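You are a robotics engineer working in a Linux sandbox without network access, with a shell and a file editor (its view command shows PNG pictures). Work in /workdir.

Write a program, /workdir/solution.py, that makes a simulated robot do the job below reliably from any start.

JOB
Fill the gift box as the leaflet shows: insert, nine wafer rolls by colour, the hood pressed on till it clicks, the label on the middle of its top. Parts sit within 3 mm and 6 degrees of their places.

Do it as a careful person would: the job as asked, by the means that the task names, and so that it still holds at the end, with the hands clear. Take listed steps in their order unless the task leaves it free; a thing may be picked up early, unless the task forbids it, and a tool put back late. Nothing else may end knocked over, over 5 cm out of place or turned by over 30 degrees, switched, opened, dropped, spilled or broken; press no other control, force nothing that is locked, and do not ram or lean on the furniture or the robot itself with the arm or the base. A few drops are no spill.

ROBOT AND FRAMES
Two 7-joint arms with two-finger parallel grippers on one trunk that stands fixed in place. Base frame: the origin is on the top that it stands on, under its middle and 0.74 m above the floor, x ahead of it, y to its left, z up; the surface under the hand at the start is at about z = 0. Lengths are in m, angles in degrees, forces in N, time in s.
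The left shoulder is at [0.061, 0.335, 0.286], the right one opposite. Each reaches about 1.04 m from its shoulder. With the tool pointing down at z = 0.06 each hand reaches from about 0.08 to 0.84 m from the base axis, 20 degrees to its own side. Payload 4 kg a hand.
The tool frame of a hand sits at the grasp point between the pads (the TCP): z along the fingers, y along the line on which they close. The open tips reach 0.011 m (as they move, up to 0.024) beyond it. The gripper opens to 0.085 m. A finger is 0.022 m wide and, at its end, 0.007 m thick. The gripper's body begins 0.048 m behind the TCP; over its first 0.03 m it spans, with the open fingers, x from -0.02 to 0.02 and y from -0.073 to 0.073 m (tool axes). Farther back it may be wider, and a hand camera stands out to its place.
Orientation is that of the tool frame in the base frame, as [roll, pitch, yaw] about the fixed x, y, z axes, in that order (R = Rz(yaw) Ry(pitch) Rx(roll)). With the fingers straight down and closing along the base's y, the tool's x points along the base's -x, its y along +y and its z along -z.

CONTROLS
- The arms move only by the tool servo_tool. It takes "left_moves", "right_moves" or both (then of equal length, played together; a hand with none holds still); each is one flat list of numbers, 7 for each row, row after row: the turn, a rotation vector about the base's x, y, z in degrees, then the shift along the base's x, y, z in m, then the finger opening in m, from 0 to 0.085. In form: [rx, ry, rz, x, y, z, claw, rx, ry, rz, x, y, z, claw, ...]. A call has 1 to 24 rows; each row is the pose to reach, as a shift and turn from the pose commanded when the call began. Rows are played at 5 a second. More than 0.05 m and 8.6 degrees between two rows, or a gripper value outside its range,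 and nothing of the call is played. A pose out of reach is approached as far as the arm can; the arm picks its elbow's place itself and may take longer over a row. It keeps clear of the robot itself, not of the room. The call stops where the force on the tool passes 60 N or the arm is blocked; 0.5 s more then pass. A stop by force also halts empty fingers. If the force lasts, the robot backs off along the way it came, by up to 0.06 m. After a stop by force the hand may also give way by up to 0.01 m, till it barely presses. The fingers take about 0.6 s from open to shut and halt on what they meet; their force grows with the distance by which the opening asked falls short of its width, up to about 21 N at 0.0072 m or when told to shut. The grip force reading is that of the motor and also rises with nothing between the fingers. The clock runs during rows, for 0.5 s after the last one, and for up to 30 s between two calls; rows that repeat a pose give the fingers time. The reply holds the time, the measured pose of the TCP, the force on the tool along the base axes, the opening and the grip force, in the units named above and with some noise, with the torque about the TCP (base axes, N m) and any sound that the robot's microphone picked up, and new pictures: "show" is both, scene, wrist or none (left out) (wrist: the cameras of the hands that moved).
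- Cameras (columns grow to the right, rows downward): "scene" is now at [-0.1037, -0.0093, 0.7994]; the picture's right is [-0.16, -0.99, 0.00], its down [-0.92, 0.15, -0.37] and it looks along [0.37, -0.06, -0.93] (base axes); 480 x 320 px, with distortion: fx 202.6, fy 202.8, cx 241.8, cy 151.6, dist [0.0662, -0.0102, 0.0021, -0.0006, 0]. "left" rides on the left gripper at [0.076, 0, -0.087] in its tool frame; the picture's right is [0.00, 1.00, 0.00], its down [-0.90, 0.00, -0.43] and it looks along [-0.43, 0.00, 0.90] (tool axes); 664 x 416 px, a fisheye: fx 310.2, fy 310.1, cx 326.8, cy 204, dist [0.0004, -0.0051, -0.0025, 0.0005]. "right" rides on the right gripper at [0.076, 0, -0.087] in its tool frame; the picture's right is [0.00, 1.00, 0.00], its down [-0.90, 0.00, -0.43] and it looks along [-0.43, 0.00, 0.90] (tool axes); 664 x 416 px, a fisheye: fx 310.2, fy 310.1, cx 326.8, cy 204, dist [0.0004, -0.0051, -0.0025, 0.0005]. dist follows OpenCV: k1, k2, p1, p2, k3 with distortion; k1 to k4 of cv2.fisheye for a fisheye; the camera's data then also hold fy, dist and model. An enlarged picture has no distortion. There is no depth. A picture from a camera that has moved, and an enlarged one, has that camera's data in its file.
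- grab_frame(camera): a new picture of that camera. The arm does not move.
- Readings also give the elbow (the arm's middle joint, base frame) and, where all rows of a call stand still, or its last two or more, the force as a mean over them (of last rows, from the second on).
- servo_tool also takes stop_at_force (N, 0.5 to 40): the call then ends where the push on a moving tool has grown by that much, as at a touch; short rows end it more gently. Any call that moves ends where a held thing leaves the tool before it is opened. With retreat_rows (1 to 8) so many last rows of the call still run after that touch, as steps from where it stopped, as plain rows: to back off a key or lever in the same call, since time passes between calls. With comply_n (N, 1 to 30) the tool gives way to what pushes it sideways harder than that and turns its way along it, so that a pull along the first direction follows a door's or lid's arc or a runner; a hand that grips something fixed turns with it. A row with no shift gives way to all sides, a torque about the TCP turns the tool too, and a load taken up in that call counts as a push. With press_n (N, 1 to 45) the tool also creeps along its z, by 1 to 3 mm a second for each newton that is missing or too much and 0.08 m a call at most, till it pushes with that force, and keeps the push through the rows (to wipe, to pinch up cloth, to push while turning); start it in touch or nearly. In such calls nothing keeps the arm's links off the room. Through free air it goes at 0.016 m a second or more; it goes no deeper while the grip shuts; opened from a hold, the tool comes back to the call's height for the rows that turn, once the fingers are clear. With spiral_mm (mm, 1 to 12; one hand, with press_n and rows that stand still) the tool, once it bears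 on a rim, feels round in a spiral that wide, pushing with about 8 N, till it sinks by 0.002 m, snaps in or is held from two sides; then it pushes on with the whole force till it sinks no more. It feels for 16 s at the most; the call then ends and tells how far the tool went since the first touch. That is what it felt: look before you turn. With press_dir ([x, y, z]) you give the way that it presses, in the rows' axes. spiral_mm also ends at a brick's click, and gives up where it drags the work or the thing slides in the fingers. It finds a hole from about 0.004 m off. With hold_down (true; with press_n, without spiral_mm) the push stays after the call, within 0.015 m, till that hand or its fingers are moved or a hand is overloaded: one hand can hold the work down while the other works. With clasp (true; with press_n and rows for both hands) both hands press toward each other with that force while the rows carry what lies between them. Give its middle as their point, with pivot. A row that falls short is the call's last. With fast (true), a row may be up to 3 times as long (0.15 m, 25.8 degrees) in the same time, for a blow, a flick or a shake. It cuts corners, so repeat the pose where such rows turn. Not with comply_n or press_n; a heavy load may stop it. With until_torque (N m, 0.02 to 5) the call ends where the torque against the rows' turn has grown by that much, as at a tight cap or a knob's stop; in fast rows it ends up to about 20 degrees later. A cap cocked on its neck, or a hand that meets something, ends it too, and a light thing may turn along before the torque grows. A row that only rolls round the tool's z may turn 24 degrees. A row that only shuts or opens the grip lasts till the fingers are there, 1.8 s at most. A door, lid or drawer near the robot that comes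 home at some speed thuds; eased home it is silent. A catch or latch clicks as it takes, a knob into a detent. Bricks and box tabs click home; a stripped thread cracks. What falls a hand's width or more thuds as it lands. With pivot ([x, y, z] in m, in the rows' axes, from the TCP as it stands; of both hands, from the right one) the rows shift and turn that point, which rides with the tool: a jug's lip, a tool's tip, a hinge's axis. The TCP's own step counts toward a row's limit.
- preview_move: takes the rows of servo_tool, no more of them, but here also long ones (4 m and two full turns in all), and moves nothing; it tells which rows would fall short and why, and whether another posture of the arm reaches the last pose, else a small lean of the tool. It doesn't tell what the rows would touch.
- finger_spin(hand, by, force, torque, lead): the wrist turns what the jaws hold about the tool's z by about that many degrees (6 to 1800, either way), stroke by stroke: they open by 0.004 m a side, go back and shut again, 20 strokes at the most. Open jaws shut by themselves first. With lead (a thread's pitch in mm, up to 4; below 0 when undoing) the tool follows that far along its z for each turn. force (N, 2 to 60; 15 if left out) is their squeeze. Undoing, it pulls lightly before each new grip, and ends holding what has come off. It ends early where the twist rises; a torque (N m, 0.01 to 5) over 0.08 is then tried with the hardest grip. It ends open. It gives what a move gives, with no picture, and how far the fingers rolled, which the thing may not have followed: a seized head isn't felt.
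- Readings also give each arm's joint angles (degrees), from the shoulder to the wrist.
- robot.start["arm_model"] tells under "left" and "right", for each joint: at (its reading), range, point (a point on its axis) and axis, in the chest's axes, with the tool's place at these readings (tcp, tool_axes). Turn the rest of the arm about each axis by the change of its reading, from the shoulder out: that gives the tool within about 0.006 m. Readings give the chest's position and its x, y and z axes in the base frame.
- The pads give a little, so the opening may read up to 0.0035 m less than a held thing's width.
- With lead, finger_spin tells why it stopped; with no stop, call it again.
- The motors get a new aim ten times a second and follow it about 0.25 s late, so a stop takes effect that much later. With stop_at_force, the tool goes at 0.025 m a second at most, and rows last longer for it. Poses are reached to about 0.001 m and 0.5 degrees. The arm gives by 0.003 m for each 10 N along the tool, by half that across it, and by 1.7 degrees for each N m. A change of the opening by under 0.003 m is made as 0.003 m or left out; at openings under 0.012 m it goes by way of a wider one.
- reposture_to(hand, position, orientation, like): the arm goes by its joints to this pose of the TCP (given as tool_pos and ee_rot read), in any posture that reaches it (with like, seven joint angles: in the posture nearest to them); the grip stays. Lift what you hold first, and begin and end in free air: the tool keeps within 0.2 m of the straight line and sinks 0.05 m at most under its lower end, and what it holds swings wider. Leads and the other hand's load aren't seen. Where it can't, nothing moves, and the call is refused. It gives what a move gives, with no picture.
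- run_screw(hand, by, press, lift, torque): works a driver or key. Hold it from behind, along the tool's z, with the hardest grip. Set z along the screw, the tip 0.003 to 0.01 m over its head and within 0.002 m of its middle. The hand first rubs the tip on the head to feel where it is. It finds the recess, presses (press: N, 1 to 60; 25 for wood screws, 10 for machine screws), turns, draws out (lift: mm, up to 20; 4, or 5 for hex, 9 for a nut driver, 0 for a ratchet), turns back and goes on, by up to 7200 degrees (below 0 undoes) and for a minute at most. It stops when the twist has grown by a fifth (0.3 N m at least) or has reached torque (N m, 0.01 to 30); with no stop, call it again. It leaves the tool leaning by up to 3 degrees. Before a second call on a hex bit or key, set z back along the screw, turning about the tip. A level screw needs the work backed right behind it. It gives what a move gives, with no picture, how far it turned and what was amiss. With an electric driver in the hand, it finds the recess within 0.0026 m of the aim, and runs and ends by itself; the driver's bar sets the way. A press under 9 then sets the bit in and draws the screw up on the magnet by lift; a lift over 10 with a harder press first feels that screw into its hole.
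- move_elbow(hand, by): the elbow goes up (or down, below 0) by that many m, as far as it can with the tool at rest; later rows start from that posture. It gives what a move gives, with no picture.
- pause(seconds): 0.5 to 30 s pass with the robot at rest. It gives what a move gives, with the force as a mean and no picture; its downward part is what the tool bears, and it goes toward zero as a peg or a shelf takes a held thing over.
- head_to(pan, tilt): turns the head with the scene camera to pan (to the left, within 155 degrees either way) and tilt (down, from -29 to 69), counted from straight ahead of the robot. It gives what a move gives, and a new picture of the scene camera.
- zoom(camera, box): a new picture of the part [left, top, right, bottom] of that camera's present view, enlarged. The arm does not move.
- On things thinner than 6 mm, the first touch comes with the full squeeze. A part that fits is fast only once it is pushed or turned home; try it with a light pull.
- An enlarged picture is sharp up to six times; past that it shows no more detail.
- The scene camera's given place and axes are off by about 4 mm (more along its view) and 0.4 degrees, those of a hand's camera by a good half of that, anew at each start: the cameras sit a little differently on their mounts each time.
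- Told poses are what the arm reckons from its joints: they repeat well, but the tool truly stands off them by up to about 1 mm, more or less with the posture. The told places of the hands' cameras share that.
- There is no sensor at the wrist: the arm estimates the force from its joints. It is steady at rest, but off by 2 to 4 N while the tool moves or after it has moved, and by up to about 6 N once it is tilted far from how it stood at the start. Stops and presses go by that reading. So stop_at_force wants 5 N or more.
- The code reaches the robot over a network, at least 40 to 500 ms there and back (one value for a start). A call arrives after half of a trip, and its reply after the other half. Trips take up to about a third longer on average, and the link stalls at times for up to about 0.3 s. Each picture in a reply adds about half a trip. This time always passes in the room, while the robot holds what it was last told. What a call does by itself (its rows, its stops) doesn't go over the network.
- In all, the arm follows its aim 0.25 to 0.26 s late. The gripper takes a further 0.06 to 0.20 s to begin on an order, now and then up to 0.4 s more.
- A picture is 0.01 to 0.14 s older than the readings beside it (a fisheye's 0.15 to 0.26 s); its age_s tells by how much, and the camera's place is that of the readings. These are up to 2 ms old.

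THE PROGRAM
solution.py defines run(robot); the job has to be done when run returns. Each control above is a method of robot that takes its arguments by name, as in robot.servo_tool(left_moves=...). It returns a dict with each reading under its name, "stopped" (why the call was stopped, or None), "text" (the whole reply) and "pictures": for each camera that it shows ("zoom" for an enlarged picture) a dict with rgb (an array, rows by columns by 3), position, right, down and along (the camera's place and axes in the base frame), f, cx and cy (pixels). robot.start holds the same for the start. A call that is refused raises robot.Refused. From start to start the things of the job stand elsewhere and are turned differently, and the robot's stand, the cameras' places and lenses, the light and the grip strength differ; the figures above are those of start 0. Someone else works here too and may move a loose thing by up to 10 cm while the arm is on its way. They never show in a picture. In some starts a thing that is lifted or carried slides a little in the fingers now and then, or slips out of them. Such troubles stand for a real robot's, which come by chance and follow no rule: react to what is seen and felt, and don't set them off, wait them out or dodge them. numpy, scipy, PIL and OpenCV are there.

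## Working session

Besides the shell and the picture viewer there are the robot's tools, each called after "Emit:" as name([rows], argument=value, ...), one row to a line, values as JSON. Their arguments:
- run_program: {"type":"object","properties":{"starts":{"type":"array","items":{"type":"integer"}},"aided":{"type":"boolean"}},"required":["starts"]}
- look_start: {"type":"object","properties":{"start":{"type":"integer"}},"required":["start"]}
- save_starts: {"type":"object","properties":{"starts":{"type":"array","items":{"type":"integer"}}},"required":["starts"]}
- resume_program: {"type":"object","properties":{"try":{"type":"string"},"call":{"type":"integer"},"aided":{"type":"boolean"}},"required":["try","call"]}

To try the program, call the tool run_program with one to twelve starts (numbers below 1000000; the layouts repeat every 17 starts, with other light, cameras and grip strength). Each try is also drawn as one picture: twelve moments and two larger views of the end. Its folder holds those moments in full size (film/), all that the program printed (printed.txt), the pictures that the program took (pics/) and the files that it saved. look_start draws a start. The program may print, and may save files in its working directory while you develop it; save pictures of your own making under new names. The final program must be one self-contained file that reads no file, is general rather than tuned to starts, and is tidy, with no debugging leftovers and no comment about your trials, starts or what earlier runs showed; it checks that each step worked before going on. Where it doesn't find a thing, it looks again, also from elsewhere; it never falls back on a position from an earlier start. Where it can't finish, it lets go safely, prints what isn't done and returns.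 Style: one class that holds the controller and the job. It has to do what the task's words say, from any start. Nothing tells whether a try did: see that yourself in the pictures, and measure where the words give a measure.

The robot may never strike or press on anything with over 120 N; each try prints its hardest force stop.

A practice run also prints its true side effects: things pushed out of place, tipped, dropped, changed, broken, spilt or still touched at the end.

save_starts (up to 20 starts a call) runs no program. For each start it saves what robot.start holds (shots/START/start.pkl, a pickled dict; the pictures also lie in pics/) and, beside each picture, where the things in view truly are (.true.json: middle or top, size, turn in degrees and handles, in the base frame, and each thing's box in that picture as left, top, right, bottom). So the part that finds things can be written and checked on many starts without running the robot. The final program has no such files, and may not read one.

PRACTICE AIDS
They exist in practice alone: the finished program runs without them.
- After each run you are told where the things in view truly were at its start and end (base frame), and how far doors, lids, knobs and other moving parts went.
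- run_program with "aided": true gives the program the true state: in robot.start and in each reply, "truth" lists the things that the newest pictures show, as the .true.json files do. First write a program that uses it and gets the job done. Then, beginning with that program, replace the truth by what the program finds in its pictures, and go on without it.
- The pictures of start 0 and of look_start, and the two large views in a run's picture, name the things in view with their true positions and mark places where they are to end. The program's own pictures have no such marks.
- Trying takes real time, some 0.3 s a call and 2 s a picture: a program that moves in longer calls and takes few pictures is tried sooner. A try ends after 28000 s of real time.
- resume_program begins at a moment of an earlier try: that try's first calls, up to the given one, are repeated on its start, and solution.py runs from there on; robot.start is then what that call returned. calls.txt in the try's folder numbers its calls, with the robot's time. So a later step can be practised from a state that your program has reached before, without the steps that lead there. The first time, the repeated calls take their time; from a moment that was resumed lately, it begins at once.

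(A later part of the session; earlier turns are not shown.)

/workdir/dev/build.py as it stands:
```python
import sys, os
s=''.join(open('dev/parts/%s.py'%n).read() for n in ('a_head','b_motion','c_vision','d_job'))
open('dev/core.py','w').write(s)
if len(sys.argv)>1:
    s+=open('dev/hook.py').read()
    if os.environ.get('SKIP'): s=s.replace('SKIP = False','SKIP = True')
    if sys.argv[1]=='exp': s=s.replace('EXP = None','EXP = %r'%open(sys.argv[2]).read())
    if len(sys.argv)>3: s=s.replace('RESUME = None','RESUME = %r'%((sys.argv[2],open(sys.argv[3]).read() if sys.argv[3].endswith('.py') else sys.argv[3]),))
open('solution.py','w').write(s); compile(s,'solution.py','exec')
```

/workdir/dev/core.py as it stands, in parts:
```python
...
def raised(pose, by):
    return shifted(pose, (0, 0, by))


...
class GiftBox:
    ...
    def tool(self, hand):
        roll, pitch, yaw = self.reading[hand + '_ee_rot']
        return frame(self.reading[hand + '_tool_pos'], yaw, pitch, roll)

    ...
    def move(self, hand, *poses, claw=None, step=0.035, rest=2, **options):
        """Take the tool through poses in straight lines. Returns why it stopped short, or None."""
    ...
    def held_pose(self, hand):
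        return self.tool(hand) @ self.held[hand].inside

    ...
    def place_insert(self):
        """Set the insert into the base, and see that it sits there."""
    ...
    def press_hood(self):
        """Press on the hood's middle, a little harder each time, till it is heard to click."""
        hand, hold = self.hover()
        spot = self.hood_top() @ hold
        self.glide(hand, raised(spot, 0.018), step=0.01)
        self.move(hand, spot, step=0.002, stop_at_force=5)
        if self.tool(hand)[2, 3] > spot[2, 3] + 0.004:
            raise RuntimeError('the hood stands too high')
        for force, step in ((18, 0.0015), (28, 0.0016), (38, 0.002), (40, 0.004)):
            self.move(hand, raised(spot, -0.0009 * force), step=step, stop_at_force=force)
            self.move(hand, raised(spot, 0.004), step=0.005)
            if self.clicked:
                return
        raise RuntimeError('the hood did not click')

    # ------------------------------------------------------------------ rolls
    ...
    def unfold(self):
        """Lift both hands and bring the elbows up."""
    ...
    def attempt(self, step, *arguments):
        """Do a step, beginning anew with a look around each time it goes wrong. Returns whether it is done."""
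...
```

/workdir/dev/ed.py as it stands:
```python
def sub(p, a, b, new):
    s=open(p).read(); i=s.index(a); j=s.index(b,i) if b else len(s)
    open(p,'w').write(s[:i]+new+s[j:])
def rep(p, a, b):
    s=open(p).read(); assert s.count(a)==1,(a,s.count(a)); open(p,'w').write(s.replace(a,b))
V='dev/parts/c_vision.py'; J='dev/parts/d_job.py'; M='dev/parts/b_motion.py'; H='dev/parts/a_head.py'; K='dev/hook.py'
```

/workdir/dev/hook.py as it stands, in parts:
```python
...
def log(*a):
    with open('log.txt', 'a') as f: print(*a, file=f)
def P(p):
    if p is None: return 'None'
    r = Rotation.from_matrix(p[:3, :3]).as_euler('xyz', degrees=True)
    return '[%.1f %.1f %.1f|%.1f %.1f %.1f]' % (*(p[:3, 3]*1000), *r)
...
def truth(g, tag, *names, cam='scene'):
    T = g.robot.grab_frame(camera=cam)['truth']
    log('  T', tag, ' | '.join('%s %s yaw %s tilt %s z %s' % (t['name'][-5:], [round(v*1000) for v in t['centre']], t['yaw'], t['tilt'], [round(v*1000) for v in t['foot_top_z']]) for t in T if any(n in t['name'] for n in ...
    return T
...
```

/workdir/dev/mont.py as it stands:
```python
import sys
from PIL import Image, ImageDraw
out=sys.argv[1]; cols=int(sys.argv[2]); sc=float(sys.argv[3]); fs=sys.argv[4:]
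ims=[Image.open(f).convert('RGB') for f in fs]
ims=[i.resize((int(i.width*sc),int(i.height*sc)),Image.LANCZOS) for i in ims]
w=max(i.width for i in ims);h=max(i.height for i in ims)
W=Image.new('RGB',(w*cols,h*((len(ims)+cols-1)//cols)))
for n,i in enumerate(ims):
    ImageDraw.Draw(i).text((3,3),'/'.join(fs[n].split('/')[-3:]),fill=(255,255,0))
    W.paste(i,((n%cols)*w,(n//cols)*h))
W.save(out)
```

```bash
cd /workdir && cat > /tmp/ed1.py <<'EOF'
exec(open('dev/ed.py').read())
rep(J,'''        for force, step in ((18, 0.0015), (28, 0.0016), (38, 0.002), (40, 0.004)):
            self.move(hand, raised(spot, -0.0009 * force), step=step, stop_at_force=force)
            self.move(hand, raised(spot, 0.004), step=0.005)
            if self.clicked:
                return
        raise RuntimeError('the hood did not click')
''','''        for force in (20, 28, 36, 44):
            self.move(hand, rest=8, press_n=force, press_dir=[0, 0, -1])
            if self.clicked:
                break
        self.move(hand, raised(self.tool(hand), 0.01 + 0.0007 * force), step=0.005)
        if not self.clicked:
            raise RuntimeError('the hood did not click')
''')
rep(J,'"""Press on the hood\'s middle, a little harder each time, till it is heard to click."""','"""Press steadily on the hood\'s middle, harder and harder, till it is heard to click."""')
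EOF
python /tmp/ed1.py; cat runs/078_start2019/printed.txt; awk '{printf "%s:%s:%s ", $1,$2,substr($4,1,3)}' runs/078_start2019/calls.txt | cut -c1-1700; echo; ls runs/078_start2019/pics | grep png | tr '\n' ' '
```

```text
Trouble: the insert does not sit in the base.
Trouble: no hand can take the hood.
Trouble: no hand can take the hood.
Trouble: no hand can take the hood.
Trouble: no hand can take the hood.
Not done: insert, pink rolls, chocolate rolls, green rolls, hood, pressing the hood, label, pressing the label, label on the middle
1:1.4:ser 2:3.5:mov 3:5.3:ser 4:7.3:mov 5:15.8:rep 6:17.2:ser 7:26.0:rep 8:27.4:ser 9:28.8:hea 10:29.2:zoo 11:29.7:zoo 12:30.1:zoo 13:30.9:zoo 14:32.4:zoo 15:33.2:zoo 16:33.8:zoo 17:34.6:zoo 18:35.0:zoo 19:40.8:rep 20:42.2:ser 21:42.5:zoo 22:49.7:rep 23:51.1:ser 24:51.4:zoo 25:64.6:rep 26:66.0:ser 27:66.3:zoo 28:73.5:rep 29:74.9:ser 30:79.0:rep 31:80.3:ser 32:80.6:zoo 33:87.8:rep 34:89.2:ser 35:89.5:zoo 36:102.7:rep 37:104.1:ser 38:104.4:zoo 39:109.2:rep 40:110.6:ser 41:110.9:zoo 42:112.5:ser 43:112.8:zoo 44:114.5:ser 45:117.4:ser 46:124.0:ser 47:125.4:ser 48:127.3:ser 49:128.4:rep 50:129.8:ser 51:135.4:ser 52:136.8:ser 53:138.8:ser 54:140.2:ser 55:144.3:rep 56:151.2:rep 57:152.6:ser 58:158.1:rep 59:159.5:ser 60:159.8:zoo 61:160.4:zoo 62:162.4:ser 63:162.7:zoo 64:164.4:ser 65:167.4:ser 66:169.4:ser 67:170.8:ser 68:172.6:ser 69:178.1:rep 70:179.5:ser 71:179.8:zoo 72:182.5:ser 73:185.1:ser 74:190.5:ser 75:193.1:ser 76:195.3:ser 77:197.3:ser 78:197.6:zoo 79:203.0:rep 80:204.4:ser 81:205.7:hea 82:206.2:zoo 83:206.6:zoo 84:207.1:zoo 85:207.8:zoo 86:209.2:zoo 87:210.8:zoo 88:211.6:zoo 89:212.1:zoo 90:212.9:zoo 91:215.8:hea 92:216.2:zoo 93:216.7:zoo 94:217.1:zoo 95:217.9:zoo 96:219.3:zoo 97:221.0:zoo 98:221.8:zoo 99:222.3:zoo 100:223.1:zoo 101:226.0:hea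 102:226.5:zoo 103:226.9:zoo 104:227.4:zoo 105:228.1:zoo 106:229.5:zoo 107:231.1:zoo 108:231.9:zoo 109:232.4:zoo 110:233.2:zoo 111:236.1:hea 112:236.6:zoo 113:237.0:zoo 114:237.5:zoo 115:238.2:zoo 116:239.4:zoo 117:241.0:zoo 118:241.8:zoo 119:242.3:zoo 120:243.1:zoo 

000_left.png 000_right.png 000_scene.png 012_scene.png 013_zoom.png 014_zoom.png 015_zoom.png 016_zoom.png 017_zoom.png 018_zoom.png 019_zoom.png 020_zoom.png 022_zoom.png 026_zoom.png 030_zoom.png 034_zoom.png 041_zoom.png 045_zoom.png 049_zoom.png 053_zoom.png 055_zoom.png 077_zoom.png 078_zoom.png 081_zoom.png 090_zoom.png 099_zoom.png 103_scene.png 104_zoom.png 105_zoom.png 106_zoom.png 107_zoom.png 108_zoom.png 109_zoom.png 110_zoom.png 111_zoom.png 112_zoom.png 113_scene.png 114_zoom.png 115_zoom.png 116_zoom.png 117_zoom.png 118_zoom.png 119_zoom.png 120_zoom.png 121_zoom.png 122_zoom.png 123_scene.png 124_zoom.png 125_zoom.png 126_zoom.png 127_zoom.png 128_zoom.png 129_zoom.png 130_zoom.png 131_zoom.png 132_zoom.png 133_scene.png 134_zoom.png 135_zoom.png 136_zoom.png 137_zoom.png 138_zoom.png 139_zoom.png 140_zoom.png 141_zoom.png 142_zoom.png 
```

View /workdir/runs/078_start2019/film.png

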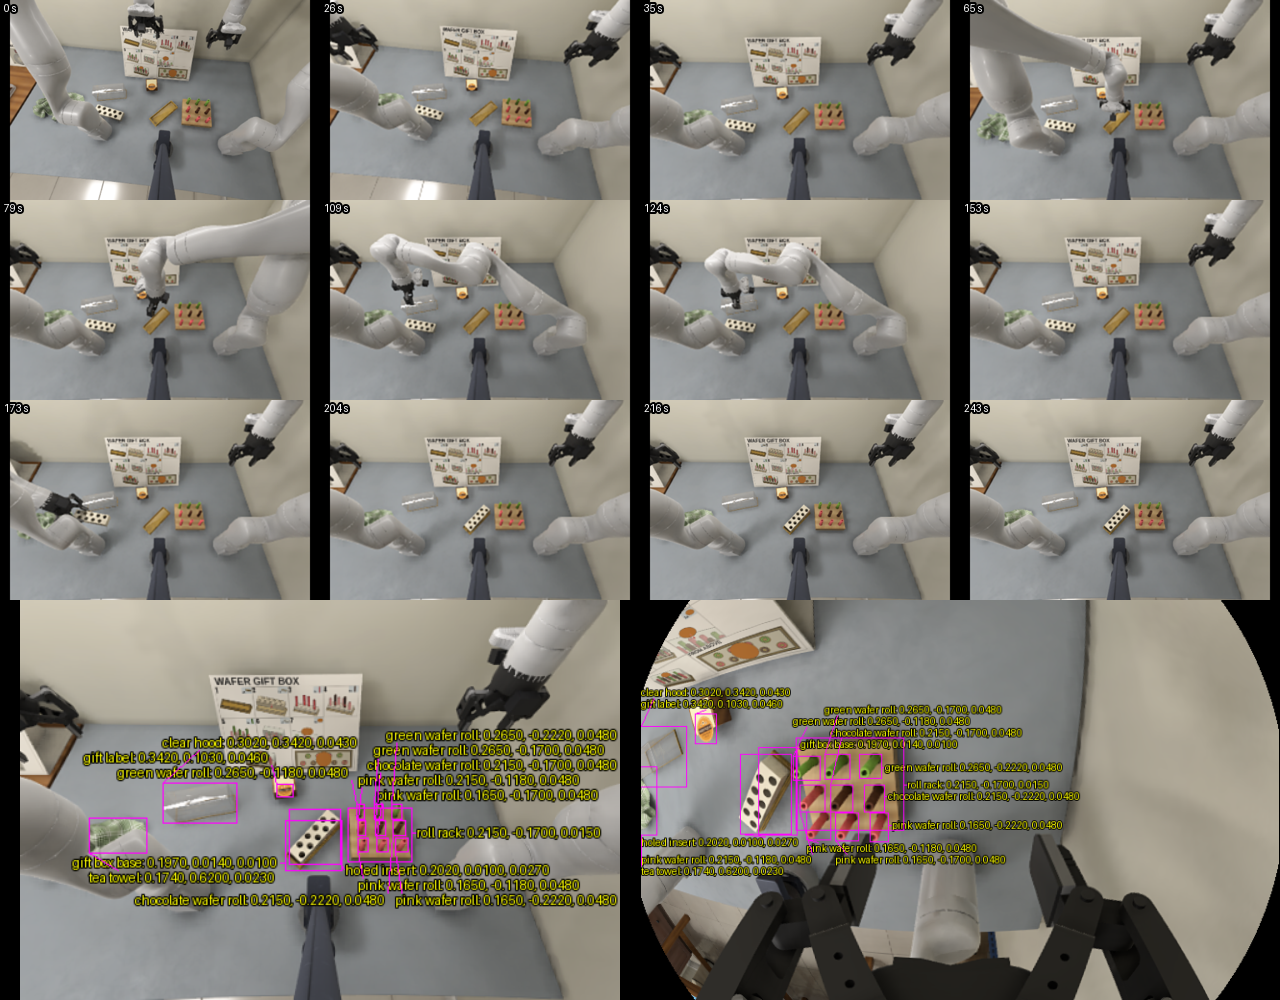

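```bash
cd /workdir && python dev/mont.py /tmp/m.png 2 0.9 runs/078_start2019/pics/081_zoom.png runs/078_start2019/pics/090_zoom.png runs/078_start2019/pics/099_zoom.png runs/078_start2019/pics/107_zoom.png; python dev/build.py dev
```

```text
(no output)
```

View /tmp/m.png

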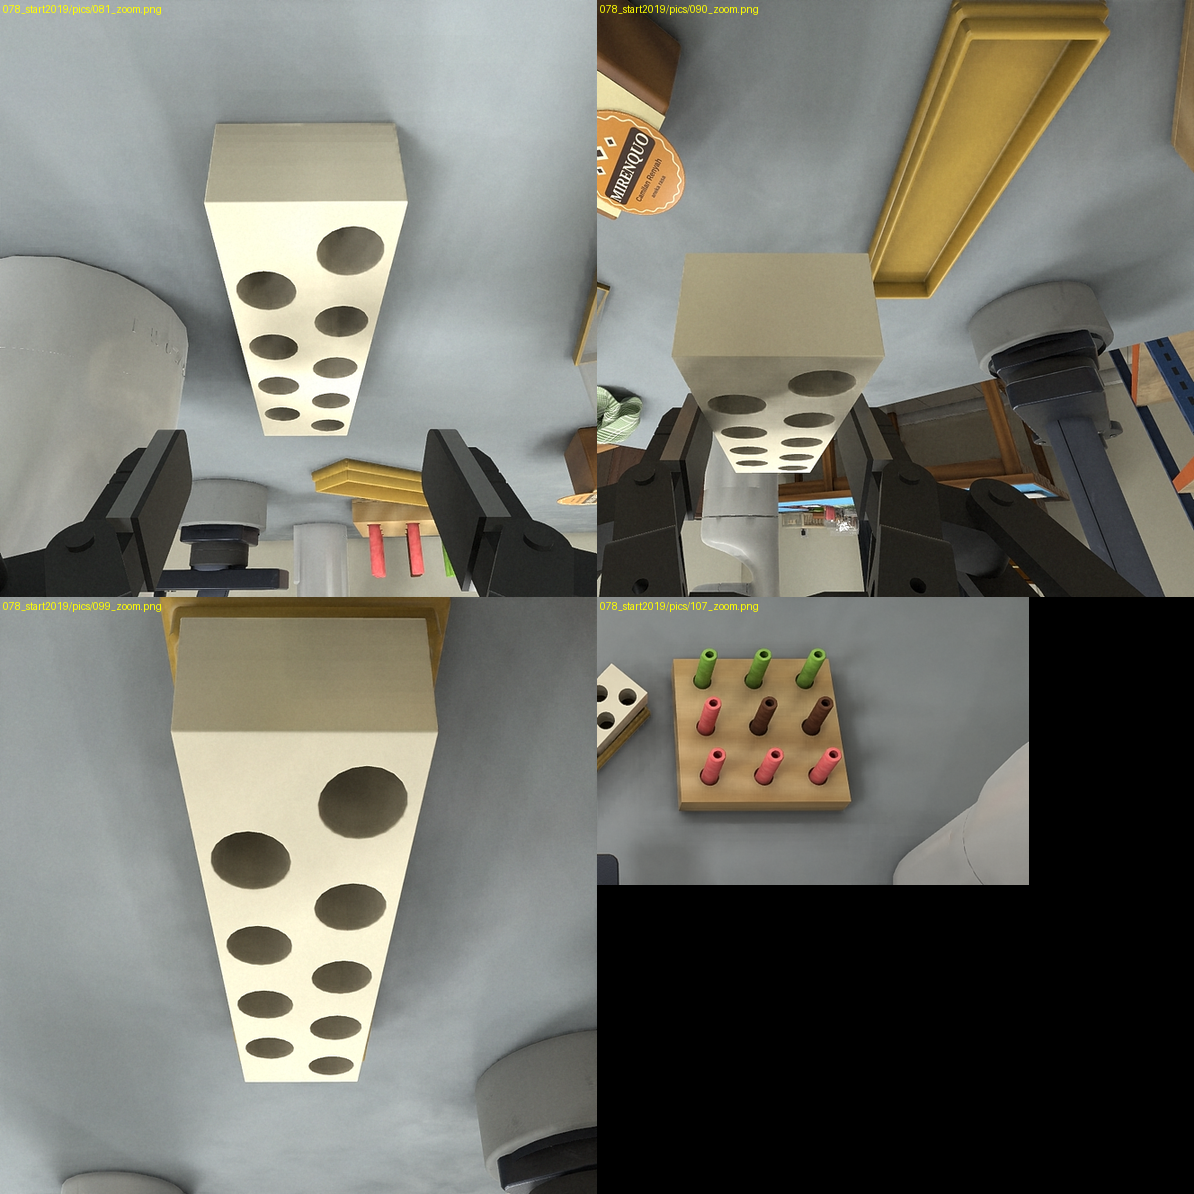

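```bash
cd /workdir && cat > dev/e16.py <<'EOF'
g.unfold()
for name, step in {'left camera': (g.calibrate, 'left'), 'right camera': (g.calibrate, 'right')}.items():
    g.attempt(*step); g.done.append(name)
_m=g.move
def mv(hand,*a,**k):
    r=_m(hand,*a,**k)
    if g.held[hand] and g.held[hand].name=='insert': truth(g,'held '+P(g.held_pose(hand))+' base '+P(g.at['base']),'insert','base',cam=hand)
    return r
g.__dict__['move']=mv
import types
state=lambda g:{k:v for k,v in g.__dict__.items() if k not in ('robot','reading','move')}
try: g.place_insert()
except RuntimeError as e: log(e)
truth(g,'end','insert','base')
EOF
python dev/build.py exp dev/e16.py
```

```text
(no output)
```

Emit:
run_program(starts=[2019], aided=true)

```text
start 2019: the program ran to its end; ended at 230 s after 106 calls; force stops 0; side effects: gift base is still touched; gift insert is still touched; picture: runs/083_start2019/film.png
truly, at the start (base frame, m): gift box base middle [0.197, 0.014, 0.01], turned 137.0 degrees; holed insert middle [0.162, 0.322, 0.015], turned 79.0 degrees; pink wafer roll middle [0.165, -0.118, 0.048], turned -90.0 degrees; pink wafer roll middle [0.165, -0.17, 0.048], turned -90.0 degrees; pink wafer roll middle [0.165, -0.222, 0.048], turned -90.0 degrees; pink wafer roll middle [0.215, -0.118, 0.048], turned -90.0 degrees; chocolate wafer roll middle [0.215, -0.17, 0.048], turned -90.0 degrees; chocolate wafer roll middle [0.215, -0.222, 0.048], turned -90.0 degrees; green wafer roll middle [0.265, -0.118, 0.048], turned -90.0 degrees; green wafer roll middle [0.265, -0.17, 0.048], turned -90.0 degrees; green wafer roll middle [0.265, -0.222, 0.048], turned -90.0 degrees; gift label middle [0.342, 0.103, 0.046], turned -81.0 degrees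; clear hood middle [0.281, 0.342, 0.043], turned 102.0 degrees; leaflet middle [0.528, 0.087, 0.133], turned -88.0 degrees; label block middle [0.367, 0.107, 0.023], turned -81.0 degrees; roll rack middle [0.215, -0.17, 0.015], turned -90.0 degrees
truly, at the end (base frame, m): gift box base middle [0.204, 0.008, 0.01], turned 137.0 degrees; holed insert middle [0.204, 0.008, 0.025], turned -43.0 degrees; pink wafer roll middle [0.165, -0.118, 0.048], turned -90.0 degrees; pink wafer roll middle [0.165, -0.17, 0.048], turned -90.0 degrees; pink wafer roll middle [0.165, -0.222, 0.048], turned -90.0 degrees; pink wafer roll middle [0.215, -0.118, 0.048], turned -90.0 degrees; chocolate wafer roll middle [0.215, -0.17, 0.048], turned -90.0 degrees; chocolate wafer roll middle [0.215, -0.222, 0.048], turned -90.0 degrees; green wafer roll middle [0.265, -0.118, 0.048], turned -90.0 degrees; green wafer roll middle [0.265, -0.17, 0.048], turned -90.0 degrees; green wafer roll middle [0.265, -0.222, 0.048], turned -90.0 degrees; gift label middle [0.342, 0.103, 0.046], turned -81.0 degrees; clear hood middle [0.302, 0.342, 0.043], turned 102.0 degrees; roll rack middle [0.215, -0.17, 0.015], turned -90.0 degrees; label block middle [0.367, 0.107, 0.023], turned -81.0 degrees; leaflet middle [0.528, 0.087, 0.133], turned -88.0 degrees
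```

```bash
cd /workdir && grep 'trim' runs/083_start2019/log.txt | cut -c1-200; awk '/^> pick|^< plan_part/{c++} c>=3' runs/083_start2019/log.txt | grep -v '^       err' | cut -c1-260 | tail -45
```

```text
  z21 fit base 0.94 [197.1 14.1 0.0|0.0 0.0 137.3] d [5.3 -3.4 0.0|0.0 0.0 -0.7] trim [-1.1 4.6 1.4|-0.2 0.1 0.1]
  z32 fit base 0.99 [197.0 14.5 0.0|0.0 0.0 137.2] d [-2.7 -1.7 0.0|0.0 0.0 -0.1] trim [2.4 -0.8 -8.6|0.1 -0.0 -0.0]
  #72 182s ser l [292.0, 62.7, 167.5] [-179.7, 37.7, -43.3] F [0.6, -1.4, 1.1] g 46.7 4.8   
  T held [264.8 88.2 125.0|0.1 -0.3 -43.1] base [197.0 14.5 0.0|0.0 0.0 137.2]  base [197, 14, 10] yaw 137.0 tilt 0 z [0, 20] | nsert [264, 89, 140] yaw -43.0 tilt 0 z [124, 156]
  z74 fit insert 0.90 [263.0 90.0 124.6|0.2 -0.2 -43.2] d [-2.6 0.0 -0.3|0.1 0.1 -0.1] 
  z74 search base 0.82 [198.1 11.3 0.0|0.0 0.0 137.2]
  z74 fit base 0.98 [198.4 12.7 0.0|0.0 0.0 137.3] d [0.7 -1.2 0.0|0.0 0.0 0.0] 
  #75 185s ser l [227.6, -13.9, 167.6] [180.0, 38.0, -43.0] F [0.1, 2.4, 2.0] g 46.7 5.1   
  T held [198.1 13.2 125.0|-0.0 0.1 -42.7] base [198.4 12.7 0.0|0.0 0.0 137.3]  base [197, 14, 10] yaw 137.0 tilt 0 z [0, 20] | nsert [199, 13, 140] yaw -43.0 tilt 0 z [125, 155]
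  #77 188s ser l [227.6, -14.0, 70.0] [-179.4, 41.4, -42.7] F [-0.5, -1.5, 1.0] g 46.7 4.9   
  T held [196.5 15.0 29.8|0.4 3.5 -42.8] base [198.4 12.7 0.0|0.0 0.0 137.3]  base [197, 14, 10] yaw 137.0 tilt 0 z [0, 20] | nsert [198, 14, 45] yaw -43.0 tilt 3 z [25, 65]
  #79 194s ser l [229.4, -16.0, 50.0] [179.5, 38.1, -43.3] F [-1.0, 0.8, 1.5] g 46.7 5.4 {'stop_at_force': 7} STOP stopped in row 22 (left hand): the force on the tool changed 
  T held [199.6 10.9 7.4|-0.4 0.2 -42.7] base [199.5 11.7 0.0|0.0 0.0 137.3]  base [197, 14, 10] yaw 137.0 tilt 0 z [0, 20] | nsert [202, 10, 28] yaw -43.0 tilt 6 z [5, 52]
> aim_part #80 ['left', 180]
  #81 196s ser l [229.4, -16.1, 168.7] [179.5, 37.9, -43.3] F [0.6, -1.6, -2.3] g 46.7 4.9   
  T held [199.7 10.7 126.0|-0.4 0.0 -42.7] base [199.5 11.7 0.0|0.0 0.0 137.3]  base [197, 14, 10] yaw 137.0 tilt 0 z [0, 20] | nsert [202, 10, 146] yaw -43.0 tilt 6 z [123, 169]
  #83 198s rep l [297.5, 58.7, 168.3] [179.9, 37.6, -43.0] F [0.3, 0.0, 2.0] g 46.7 4.4 [45, 43, -1, 80, -1, 93, -3]  
  #84 200s ser l [297.2, 58.2, 168.3] [-179.5, 38.0, -42.7] F [0.5, 0.2, 1.8] g 46.7 5.3   
  T held [267.9 85.5 125.7|0.4 0.1 -42.7] base [199.5 11.7 0.0|0.0 0.0 137.3]  base [197, 14, 10] yaw 137.0 tilt 0 z [0, 20] | nsert [269, 84, 146] yaw -43.0 tilt 6 z [122, 169]
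  z86 fit insert 0.92 [269.9 84.2 130.7|0.9 -6.0 -43.3] d [-0.8 0.4 -0.0|0.5 -0.6 -0.6] 
  z86 search base 0.81 [199.5 11.7 0.0|0.0 0.0 137.3]
  z86 fit base 0.85 [197.9 13.6 0.0|0.0 0.0 137.3] d [2.4 -0.3 0.0|0.0 0.0 0.1] 
  #87 203s ser l [228.6, -14.5, 158.5] [178.8, 44.2, -43.5] F [1.2, 2.1, 2.5] g 46.7 4.6   
  T held [197.8 13.4 125.2|-0.4 0.2 -42.9] base [197.9 13.6 0.0|0.0 0.0 137.3]  base [197, 14, 10] yaw 137.0 tilt 0 z [0, 20] | nsert [199, 13, 140] yaw -43.0 tilt 1 z [125, 156]
  #89 206s ser l [227.8, -13.5, 60.7] [179.9, 47.2, -42.4] F [-1.2, -2.5, -0.8] g 46.7 5.0   
  T held [195.9 15.7 29.6|0.4 3.2 -42.6] base [197.9 13.6 0.0|0.0 0.0 137.3]  base [197, 14, 10] yaw 137.0 tilt 0 z [0, 20] | nsert [197, 14, 45] yaw -43.0 tilt 3 z [25, 64]
  #91 211s ser l [229.6, -15.5, 43.1] [179.0, 44.3, -43.0] F [-0.6, -1.7, 3.2] g 46.7 4.8 {'stop_at_force': 7} STOP stopped in row 20 (left hand): the force on the tool changed 
  T held [198.7 12.3 9.9|-0.3 0.3 -42.6] base [199.0 12.5 0.0|0.0 0.0 137.3]  base [200, 12, 10] yaw 137.0 tilt 0 z [0, 20] | nsert [200, 12, 25] yaw -43.0 tilt 0 z [10, 41]
> aim_part #92 ['left', 180]
  #93 213s ser l [229.3, -15.1, 159.3] [178.9, 44.1, -43.0] F [0.8, -0.4, 0.2] g 46.7 5.2   
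  T held [198.4 12.5 126.0|-0.3 0.1 -42.5] base [199.0 12.5 0.0|0.0 0.0 137.3]  base [200, 12, 10] yaw 137.0 tilt 0 z [0, 20] | nsert [199, 12, 141] yaw -43.0 tilt 0 z [125, 156]
  #95 216s rep l [297.7, 58.5, 158.3] [179.3, 43.8, -42.9] F [0.8, -1.9, 0.6] g 46.7 5.5 [45, 49, -1, 76, -2, 98, -3]  
  #96 217s ser l [297.4, 58.2, 158.2] [179.4, 43.9, -42.9] F [0.8, -1.9, 0.7] g 46.7 5.0   
  T held [266.8 86.0 124.7|0.0 -0.1 -42.7] base [199.0 12.5 0.0|0.0 0.0 137.3]  base [200, 12, 10] yaw 137.0 tilt 0 z [0, 20] | nsert [268, 85, 140] yaw -43.0 tilt 0 z [125, 155]
  z98 fit insert 0.91 [267.0 85.8 124.6|0.1 -0.1 -42.8] d [0.2 -0.0 -0.1|0.1 -0.1 -0.0] 
  z98 search base 0.80 [199.0 12.5 0.0|0.0 0.0 137.3]
  z98 fit base 0.88 [202.0 9.8 0.0|0.0 0.0 137.5] d [-4.1 -0.1 0.0|0.0 0.0 0.2] 
  #99 220s ser l [232.7, -17.4, 158.8] [179.0, 44.2, -42.7] F [0.2, 0.9, 1.7] g 46.7 5.1   
  T held [201.8 10.0 125.4|-0.2 0.2 -42.3] base [202.0 9.8 0.0|0.0 0.0 137.5]  base [200, 12, 10] yaw 137.0 tilt 0 z [0, 20] | nsert [203, 10, 141] yaw -42.0 tilt 0 z [125, 156]
  #101 223s ser l [231.9, -17.0, 60.7] [179.6, 47.2, -42.4] F [-2.3, -2.0, 3.2] g 46.7 4.9   
  T held [200.0 11.8 29.5|0.2 3.2 -42.4] base [202.0 9.8 0.0|0.0 0.0 137.5]  base [200, 12, 10] yaw 137.0 tilt 0 z [0, 20] | nsert [201, 11, 45] yaw -42.0 tilt 3 z [25, 64]
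  #103 229s ser l [233.6, -18.7, 43.1] [179.5, 44.4, -42.7] F [-0.6, 0.5, 4.4] g 46.7 5.1 {'stop_at_force': 7} STOP stopped in row 21 (left hand): the force on the tool changed 
  T held [202.9 9.1 9.9|0.2 0.4 -42.6] base [203.1 8.8 0.0|0.0 0.0 137.5]  base [204, 8, 10] yaw 137.0 tilt 0 z [0, 20] | nsert [204, 8, 25] yaw -43.0 tilt 0 z [9, 40]
! place_insert: the insert does not go into the base
  T trouble  base [204, 8, 10] yaw 137.0 tilt 0 z [0, 20] | nsert [204, 8, 25] yaw -43.0 tilt 0 z [9, 40] |  roll [165, -118, 48] yaw -90.0 tilt 0 z [5, 90] |  roll [165, -170, 48] yaw -90.0 tilt 0 z [5, 90] |  roll [165, -222, 48] yaw -90.0 tilt 0 z [5, 90] |
the insert does not go into the base
  T end  base [204, 8, 10] yaw 137.0 tilt 0 z [0, 20] | nsert [204, 8, 25] yaw -43.0 tilt 0 z [9, 40]
```

```bash
cd /workdir; cat dev/parts/c_vision.py
```

```text
    # ------------------------------------------------------------------ pictures

    def camera_pose(self, picture):
        pose = np.eye(4)
        axes = np.stack([picture['right'], picture['down'], picture['along']], 1)
        pose[:3, :3] = Rotation.from_matrix(axes).as_matrix()
        pose[:3, 3] = picture['position']
        return pose

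    def look(self, camera, points):
        """An enlarged picture that takes in these points, as far as the camera sees them."""
        lens = self.lens[camera]
        eye = self.camera_pose(lens) if camera == 'scene' else self.tool(camera) @ self.mount[camera]
        local = carry(inv(eye), points)
        off = np.hypot(local[:, 0], local[:, 1]) + 1e-9
        angle = np.arctan2(off, local[:, 2])
        spread = angle if lens.get('model') == 'fisheye' else np.tan(angle) * (1 + lens['dist'][0] * np.tan(angle) ** 2)
        size = np.array(lens['rgb'].shape[1::-1])
        places = np.clip(local[:, :2] * (lens['f'] * spread / off)[:, None] + (lens['cx'], lens['cy']), 0, size)
        span = np.minimum(max(np.ptp(places, axis=0).max() + 8, size[0] / 6), size)
        corner = np.clip((places.min(0) + places.max(0) - span) / 2, 0, size - span)
        reply = self.call('zoom', camera=camera, box=[int(v) for v in (*corner, *(corner + span))])
        shot = self.develop(camera, reply['pictures']['zoom'], points)
        if camera != 'scene':
            self.hide(shot, moved(self.tool(camera), self.hand_balls(self.reading[camera + '_finger_gap'])[:FINGERS]))
        return shot

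    def develop(self, camera, picture, points):
        """Turn a picture into tones that are zero on the bare table, whatever the light."""
        shot = SimpleNamespace(camera=camera, told=self.camera_pose(picture), f=picture['f'],
                               centre=np.array([picture['cx'], picture['cy']]))
        if camera in HANDS:
            shot.told[:3, 3] = (self.tool(camera) @ self.mount[camera])[:3, 3]
        logs = np.log(picture['rgb'].astype(np.float32) + 4)
        shot.hidden = np.zeros(logs.shape[:2], np.float32)
        shot.glare = cv2.dilate((picture['rgb'].min(2) > 205).astype(np.float32), np.ones((5, 5)))
        shot.tone = np.dstack([logs[..., 0] - logs[..., 1], logs[..., 1] - logs[..., 2], logs.mean(2)])
        if camera not in self.table_tone:
            ground = np.linspace(points.min(0), points.max(0), 40)
            tones = self.sample(shot, np.array([(x, y, 0) for x in ground[:, 0] for y in ground[:, 1]]))
            tones = tones[np.isfinite(tones[:, 0])]
            off = norm((tones - np.median(tones, 0)) * (1, 1, 0.2), axis=1)
            self.table_tone[camera] = np.median(tones[off <= np.median(off)], 0)
        shot.tone -= self.table_tone[camera]
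        # In bright light, warm things lose their red first; it is restored from their yellow.
        lost = np.maximum(0.5 * shot.tone[..., 1] - shot.tone[..., 0], 0)
        shot.tone[..., 0] += lost * ramp(picture['rgb'][..., 0].astype(np.float32), 235, 250)
        return shot

    def eye(self, shot):
        """Where the camera truly was for this picture."""
        return shot.told @ self.trim[shot.camera]

    def project(self, shot, points, eye=None):
        eye = self.eye(shot) if eye is None else eye
        local = (points - eye[:3, 3]) @ eye[:3, :3]
        return local[..., :2] / np.maximum(local[..., 2:], 1e-3) * shot.f + shot.centre

    def pixels(self, image, places):
        """The image at these places; not-a-number outside it."""
        grid = places.astype(np.float32).reshape(len(places), -1, 2)
        values = cv2.remap(image, grid, None, cv2.INTER_LINEAR, borderValue=[np.nan] * 4)
        return values.reshape(places.shape[:-1] + image.shape[2:])

    def sample(self, shot, points):
        return self.pixels(shot.tone, self.project(shot, points))

    def hide(self, shot, balls):
        """Mark what these balls (x, y, z, radius) cover, so that no edge is sought there."""
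        eye = self.eye(shot)
        balls = balls[(balls[:, :3] - eye[:3, 3]) @ eye[:3, 2] > 0.02]
        radii = balls[:, 3] * shot.f / ((balls[:, :3] - eye[:3, 3]) @ eye[:3, 2])
        for place, radius in zip(self.project(shot, balls[:, :3]), radii):
            cv2.circle(shot.hidden, (int(place[0]), int(place[1])), int(radius), 1.0, -1)

    def hide_solid(self, shot, corners):
        """Mark what the solid between these corners covers."""
        places = np.clip(self.project(shot, corners), -20000, 20000).astype(np.int32)
        cv2.fillConvexPoly(shot.hidden, cv2.convexHull(places), 1.0)

    # ------------------------------------------------------------------ finding things

    def likeness(self, colour, tone):
        """How much a tone looks like this colour, from 0 to 1."""
        red, yellow, light = np.moveaxis(tone, -1, 0)
        if colour == 'pink':
            return ramp(red, 0.35, 0.5) * ramp(red - 1.6 * yellow, 0.1, 0.3)
        if colour == 'green':
            return ramp(-red, 0.06, 0.15) * ramp(yellow, 0.25, 0.45)
        if colour == 'chocolate':
            return ramp(red, 0.2, 0.32) * ramp(-light, 0.35, 0.6) * ramp(red - 0.6 * yellow, 0, 0.1) \
                * ramp(2.6 * yellow - red, -0.1, 0.1)
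        if colour == 'orange':
            return ramp(red, 0.2, 0.3) * ramp(yellow, 0.3, 0.45) * ramp(light, -0.75, -0.5)
        return ramp(yellow, 0.12, 0.3) * ramp(red, 0.0, 0.08) * ramp(light, -1.2, -0.8)

    def stencils(self, name, x, y):
        """A thing seen from above, as layers: height, evidence, where it is high, where it is low."""
        radius = np.hypot(x, y)
        length, width, height = SIZE.get(name, (0, 0, 0))
        rim = np.maximum(abs(x) - length / 2, abs(y) - width / 2)

        def colour(kind):
            return lambda tone: self.likeness(kind, tone)

        def brightness(tone):
            return ramp(tone @ BLUE, -0.45, 0.3)

        def thin_gold(tone):
            warmth = np.minimum(tone[..., 1] + np.minimum(tone[..., 0], 0), 0.4)
            return ramp(cv2.morphologyEx(warmth, cv2.MORPH_TOPHAT, np.ones((5, 5))), 0.03, 0.13)

        def frost(tone):
            return ramp(tone @ WARM, 0.02, 0.07) * ramp(tone @ WARM, 0.45, 0.3)

        def paper(tone):
            return ramp(np.maximum(tone[..., 2], np.minimum(tone[..., 1], 0.2)), -0.1, 0.25)

        if name == 'base':
            return [(0.014, colour('gold'), rim < 0, abs(rim - 0.008) < 0.008)]
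        if name == 'insert':
            holes = np.array([np.hypot(x - a, y - b) for a, b in HOLES])
            if len(self.filled) == len(HOLES):
                pink, green = (holes[list(FILLING[kind])].min(0) < 0.006 for kind in ('pink', 'green'))
                return [(height + up, lambda tone: ramp(tone[..., 0] - tone[..., 1], -0.12, 0.12), pink, green)
                        for up in (0.03, 0.04, 0.05)]
            face = (rim < -0.001) & (holes.min(0) > 0.010)
            layers = [(height, brightness, face, low) for low in (holes.min(0) < 0.007, abs(rim - 0.005) < 0.003)]
            for kind, indices in FILLING.items():
                if self.filled & set(indices):
                    tops = holes[list(self.filled & set(indices))].min(0) < 0.007
                    layers.append((height + ROLL_SHOWS - 0.01, colour(kind), tops, abs(rim - 0.015) < 0.01))
            return layers
        if name == 'hood':
            return [(0.0015, thin_gold, abs(rim + 0.001) < 0.0012, abs(abs(rim + 0.001) - 0.007) < 0.002)]
        if name == 'fallen hood':
            band = np.maximum(abs(x) - length / 2, abs(y - 0.0406) - 0.0024)
            return [(up, colour('gold'), band < 0, abs(band - 0.005) < 0.003) for up in (height, 0)] \
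                + [(height, frost, rim < -0.01, (abs(x) < 0.07) & (abs(y - 0.095) < 0.025))]
        if name == 'rack':
            return [(0.02, lambda tone: ramp(abs(tone[..., 0]) + tone[..., 1], 0.15, 0.35),
                     abs(rim + 0.015) < 0.01, abs(rim - 0.015) < 0.01)]
        if name == 'label':
            return [(0, colour('orange'), abs(radius - 0.017) < 0.006, abs(radius - 0.03) < 0.004)]
        if name == 'block':
            disc = np.hypot(x, y - LABEL_ON_BLOCK[1])
            return [(height, colour('orange'), abs(disc - 0.017) < 0.006, abs(disc - 0.03) < 0.004),
                    (height, lambda tone: ramp(tone[..., 2], 0.03, 0.2) * ramp(tone[..., 1], 0.5, 0.35),
                     (rim < -0.006) & (disc > 0.026), (abs(rim - 0.004) < 0.006) | (disc < 0.022))]
        if name == 'leaflet':
            return [(0, paper, (rim < 0) & (y < -0.04), (rim > 0.003) & (rim < 0.025) & (y < -0.07))]
        face = abs(radius - 0.0058) < 0.0012
        return [(0, colour(name), face, abs(radius - 0.011) < 0.002),
                (0, lambda tone: ramp(tone[..., 2], -2.6, -0.6), face, radius < 0.0033)]

    def search(self, shots, name, around, reach, yaws):
        """Slide a thing's stencils over the plane of the pose around: the best pose, and its score up to 1."""
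        half = max(SIZE[name][:2]) * 0.6 + 0.03 if name in SIZE else 0.036
        cell = {'leaflet': 0.005, 'rack': 0.003}.get(name, 0.0015 if name in SIZE else 0.0005)
        edge, count = int(half / cell), (np.ones(2) * reach / cell).astype(int)
        steps = [np.arange(-edge - n, edge + n + 1) * cell for n in count]
        plane = np.dstack([*np.meshgrid(*steps, indexing='ij'), np.zeros((len(steps[0]), len(steps[1])))])
        u, v = np.meshgrid(*[np.arange(-edge, edge + 1) * cell] * 2, indexing='ij')
        views, best, barred = {}, (-1.0, None), False
        if name == 'hood':                       # the base's rim looks like the hood's band
            spots = carry(inv(self.at['base']) @ around, plane[edge:-edge, edge:-edge])
            barred = (abs(spots[..., :2]) < np.array(SIZE['base'][:2]) / 2 + 0.025).all(2)
        for yaw in yaws:
            c, s = np.cos(np.radians(yaw)), np.sin(np.radians(yaw))
            layers, total = self.stencils(name, c * u + s * v, c * v - s * u), -1.0 * barred
            for index, (height, evidence, high, low) in enumerate(layers):
                if index not in views:
                    layer = carry(around, plane + (0, 0, height))
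                    tones = np.array([self.top_view(shot, layer, cell) for shot in shots])
                    tone = np.nansum(tones, 0) / np.maximum(np.isfinite(tones).sum(0), 1)
                    views[index] = evidence(tone.astype(np.float32)).astype(np.float32)
                stencil = (high / high.sum() - low / low.sum()).astype(np.float32)
                total = total + cv2.matchTemplate(views[index], stencil, cv2.TM_CCORR) / len(layers)
            place = np.unravel_index(total.argmax(), total.shape)
            if total[place] > best[0]:
                best = (float(total[place]), around @ frame(np.r_[(place - count) * cell, 0], yaw))
        return best[1], best[0]

    def top_view(self, shot, plane, cell):
        distance = norm(plane.mean((0, 1)) - shot.told[:3, 3])
        blurred = cv2.GaussianBlur(shot.tone, None, 0.35 * cell * shot.f / distance)
        blurred[shot.hidden > 0.5] = np.nan
        return self.pixels(blurred, self.project(shot, plane))

    # ------------------------------------------------------------------ measuring things

    def outline(self, name, eye):
        """A thing's sharp edges as seen from eye: points, tangents, and the tone that falls to their right."""
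        facing = np.degrees(np.arctan2(eye[1], eye[0]))
        if name == 'base':
            profile = [(0.0006, 0.0003), (0.0001, 0.0093), (0.0005, 0.0099), (0.0025, 0.0196), (0.003, 0.02)]
            return [(*edge, WARM) for edge in sides(*SIZE[name][:2], profile, eye)]
        if name == 'insert':
            length, width, height = SIZE[name]
            holes = [arc((*hole, height), HOLE_RADIUS, 345, 0) for hole in HOLES]
            return [(*edge, BLUE) for edge in holes + sides(length, width, [(0, height)], eye)]
        if name == 'filling':
            edges = []
            for colour, index in ((colour, index) for colour in FILLING for index in FILLING[colour]):
                top = np.r_[HOLES[index], SIZE['insert'][2] + ROLL_SHOWS]
                away = np.degrees(np.arctan2(*(top - eye)[1::-1]))
                edges += [(*arc(top, ROLL_BORE, 330, 0, 12), LIGHT),
                          (*arc(top, ROLL_RADIUS, away - 90, away + 90, 10), HUE[colour])]
            return edges
        if name == 'hood':
            return [(*edge, WARM) for inset, sense in ((0, 1), (0.0015, -1))
                    for edge in sides(*SIZE[name][:2], [(inset, 0), (inset, 0.0048)], eye, sense)]
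        if name == 'label':
            return [(*arc((0, 0, 0), LABEL_RADIUS, 0, 354, 60), WARM)]
        if name == 'block':
            liner = [line((0.03, -0.015, 0.046), (0.03, 0.023, 0.046), 14),
                     line((0.027, 0.026, 0.046), (-0.027, 0.026, 0.046), 14),
                     line((-0.03, 0.023, 0.046), (-0.03, -0.015, 0.046), 14)]
            return [(*arc(LABEL_ON_BLOCK, LABEL_RADIUS, 0, 354, 60), WARM)] + [(*edge, LIGHT) for edge in liner]
        far_rim = arc((0, 0, 0), ROLL_RADIUS, facing + 110, facing + 250, 14 if name == 'roll top' else 24)
        bore = (*arc((0, 0, 0), ROLL_BORE, 345, 0), LIGHT)
        if name == 'roll top':
            return [(*far_rim, None), bore]
        left, right = arc((0, 0, 0), ROLL_RADIUS, facing - 85, facing + 85, 2)[0]
        high, low = (0, 0, 0.025), (0, 0, ROLL_LENGTH - 0.002)
        foot = arc((0, 0, -ROLL_LENGTH), ROLL_RADIUS, facing - 65, facing + 65)
        return [bore] + [(*edge, HUE[name]) for edge in
                         (far_rim, line(left - high, left - low, 12), foot, line(right - low, right - high, 12))]

    def contrast(self, change, look):
        """How far a change of tone goes in the way looked for; with no such way, in any."""
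        return norm(change * (1.5, 1, 0.5), axis=-1) if look is None else change @ look

    def scan(self, shot, name, poses):
        """For each of many poses, how well a thing's outline runs along the picture's edges, from 0 to 1."""
        eye, turns, scores = self.eye(shot), poses[:, :3, :3].transpose(0, 2, 1), []
        tone = cv2.GaussianBlur(shot.tone, None, 1.5)
        tone[shot.hidden > 0.5] = np.nan
        for points, tangents, look in self.outline(name, carry(inv(poses[len(poses) // 2]), eye[:3, 3])):
            spots = points @ turns + poses[:, None, :3, 3]
            places = self.project(shot, spots)
            along = self.project(shot, spots + 1e-4 * tangents @ turns) - places
            width = 0.0007 * shot.f / norm(spots - eye[:3, 3], axis=2, keepdims=True)
            normal = along[..., ::-1] * (-1, 1) * width / norm(along, axis=2, keepdims=True)
            fall = self.contrast(self.pixels(tone, places - normal) - self.pixels(tone, places + normal), look)
            scores.append(np.nan_to_num(np.clip(fall / 0.2, -0.5, 1)))
        return np.concatenate(scores, 1).mean(1)

    def scan_level(self, shot, name, pose, reach, turn):
        """Scan level shifts and turns of a pose, coarsely and then finely. Returns the best pose and its score."""
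        for steps, yaws in ((np.arange(-reach, reach + 1e-6, 0.001), np.arange(-turn, turn + 0.1)),
                            (np.linspace(-0.001, 0.001, 9), np.linspace(-0.6, 0.6, 5))):
            poses = np.tile([pose @ frame(yaw=yaw) for yaw in yaws], (len(steps) ** 2, 1, 1))
            poses[:, :2, 3] += np.repeat(list(product(steps, steps)), len(yaws), 0)
            scores = self.scan(shot, name, poses)
            pose = poses[scores.argmax()]
        return pose, scores.max()

    def edge_points(self, shot, eye, points, tangents, look, reach):
        """Seek an edge across each of these points: where it lies, its normal, and whether it is clear."""
        places = self.project(shot, points, eye)
        along = self.project(shot, points + 1e-4 * tangents, eye) - places
        along /= norm(along, axis=1, keepdims=True) + 1e-12
        normal = along[:, ::-1] * (-1, 1)
        scale = shot.f / np.median((points - eye[:3, 3]) @ eye[:3, 2])
        blur = max(1.0, 0.12 * reach * scale)
        span = np.ceil(reach * scale + 1)
        steps = np.arange(-span - 2 * blur, span + 2 * blur, 0.5)
        across = places[:, None] + steps[:, None] * normal[:, None]
        tones = np.mean([self.pixels(shot.tone, across + k * along[:, None]) for k in (-3, -1.5, 0, 1.5, 3)], 0)
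        seen = np.isfinite(tones).all((1, 2)) & (self.pixels(shot.hidden, places) < 0.5)
        slope = 5 * blur * gaussian_filter1d(np.nan_to_num(tones), 2 * blur, axis=1, order=1, mode='nearest')
        response = self.contrast(-slope, look)
        peak = (response[:, 1:-1] >= response[:, :-2]) & (response[:, 1:-1] >= response[:, 2:])
        favour = np.where(abs(steps) <= span, 1 - 0.5 * (steps / span) ** 2, 0)[1:-1]
        index = (response[:, 1:-1] * peak * favour).argmax(1) + 1
        before, strength, after = (response[np.arange(len(points)), index + k] for k in (-1, 0, 1))
        offset = steps[index] + 0.25 * (before - after) / np.minimum(before - 2 * strength + after, -1e-9)
        clear = seen & (strength > 0.05) & (abs(offset) <= span)
        return places + offset[:, None] * normal, normal, scale, seen, clear

    def fit(self, shots, name, pose, slack, reach=0.004, calibrate=False):
        """Move a thing's pose until its outline lies on the pictures' edges.

        slack tells how far it may plausibly be off along and about its own axes (m, degrees). With
        calibrate, the camera's place on its mount is fitted too; so is the width of a gripped roll.
        Returns the pose and the share of the outline in view that found its edge.
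        """
        slack = np.r_[slack[:3], np.radians(slack[3:]), np.repeat((0.003, 0.002), 3) * calibrate, 0.1 * (name in HUE)]
        free = np.flatnonzero(slack)

        def unpack(values):
            full = np.zeros(13)
            full[free] = values * slack[free]
            squashed = pose @ twist(full[:6]) * (1, 1 + full[12], 1, 1)
            return squashed, [self.eye(shot) @ twist(full[6:12]) for shot in shots]

        def misses(values):
            thing, eyes = unpack(values)
            return np.concatenate([
                ((found - self.project(shot, carry(thing, points), eye)) * normal).sum(1) / scale
                for shot, eye, (points, found, normal, scale) in zip(shots, eyes, marks)])

        def cost(values):
            miss = misses(values)
            robust = np.sign(miss) * tolerance * np.sqrt(np.log1p((miss / tolerance) ** 2))
            return np.r_[robust / (2 * tolerance), values]

        values = np.zeros(len(free))
        for span in (reach, 0.6 * reach, max(0.3 * reach, 0.0009), 0.0007):
            (thing, eyes), marks, in_view, tolerance = unpack(values), [], 0, span / 5
            for shot, eye in zip(shots, eyes):
                pieces = []
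                for points, tangents, look in self.outline(name, carry(inv(thing), eye[:3, 3])):
                    found, normal, scale, seen, clear = self.edge_points(
                        shot, eye, carry(thing, points), tangents @ thing[:3, :3].T, look, span)
                    pieces.append((points[clear], found[clear], normal[clear], np.full(clear.sum(), scale)))
                    if name == 'hood':
                        seen &= clear | ~(self.pixels(shot.glare, found) > 0.5)
                    in_view += seen.sum()
                marks.append([np.concatenate(column) for column in zip(*pieces)])
            if sum(len(mark[0]) for mark in marks) < 15:
                return pose, 0.0
            values = least_squares(cost, values, method='lm', diff_step=1e-4, xtol=1e-5).x
        thing, eyes = unpack(values)
        thing[:3, 1] /= norm(thing[:3, 1])
        share = float((abs(misses(values)) < 0.0004).sum() / in_view)
        if calibrate and share > 0.6:
            self.trim[shots[0].camera] = inv(shots[0].told) @ eyes[0]
        return thing, share

    def best_fit(self, shot, name, guesses, slack, reach):
        """Fit from these guesses, the likeliest first, till one fits well. Returns the best pose and its share."""
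        best = (guesses[0], 0.0)
        for rank, guess in enumerate(guesses):
            doubt = 0.03 * np.sqrt(rank)
            if best[1] < 0.85 - doubt:
                pose, share = self.fit([shot], name, guess, slack, reach)
                best = max(best, (pose, share - doubt), key=lambda choice: choice[1])
        return best

    def colour_under(self, shot, top):
        """The colour of the roll that stands with its top at this place, or None if there is none."""
        tones = self.sample(shot, top + np.array(list(product((-0.003, 0.003), (-0.003, 0.003),
                                                              np.linspace(-0.035, -0.012, 6)))))
        votes = {colour: np.nanmean(np.r_[self.likeness(colour, tones), 0]) for colour in FILLING}
        colour = max(votes, key=votes.get)
        return colour if votes[colour] > 0.3 else None

    def rack_colours(self, shot, rack):
        return [self.colour_under(shot, carry(rack, (*slot, ROLL_TOP))) for slot in SLOTS]
```

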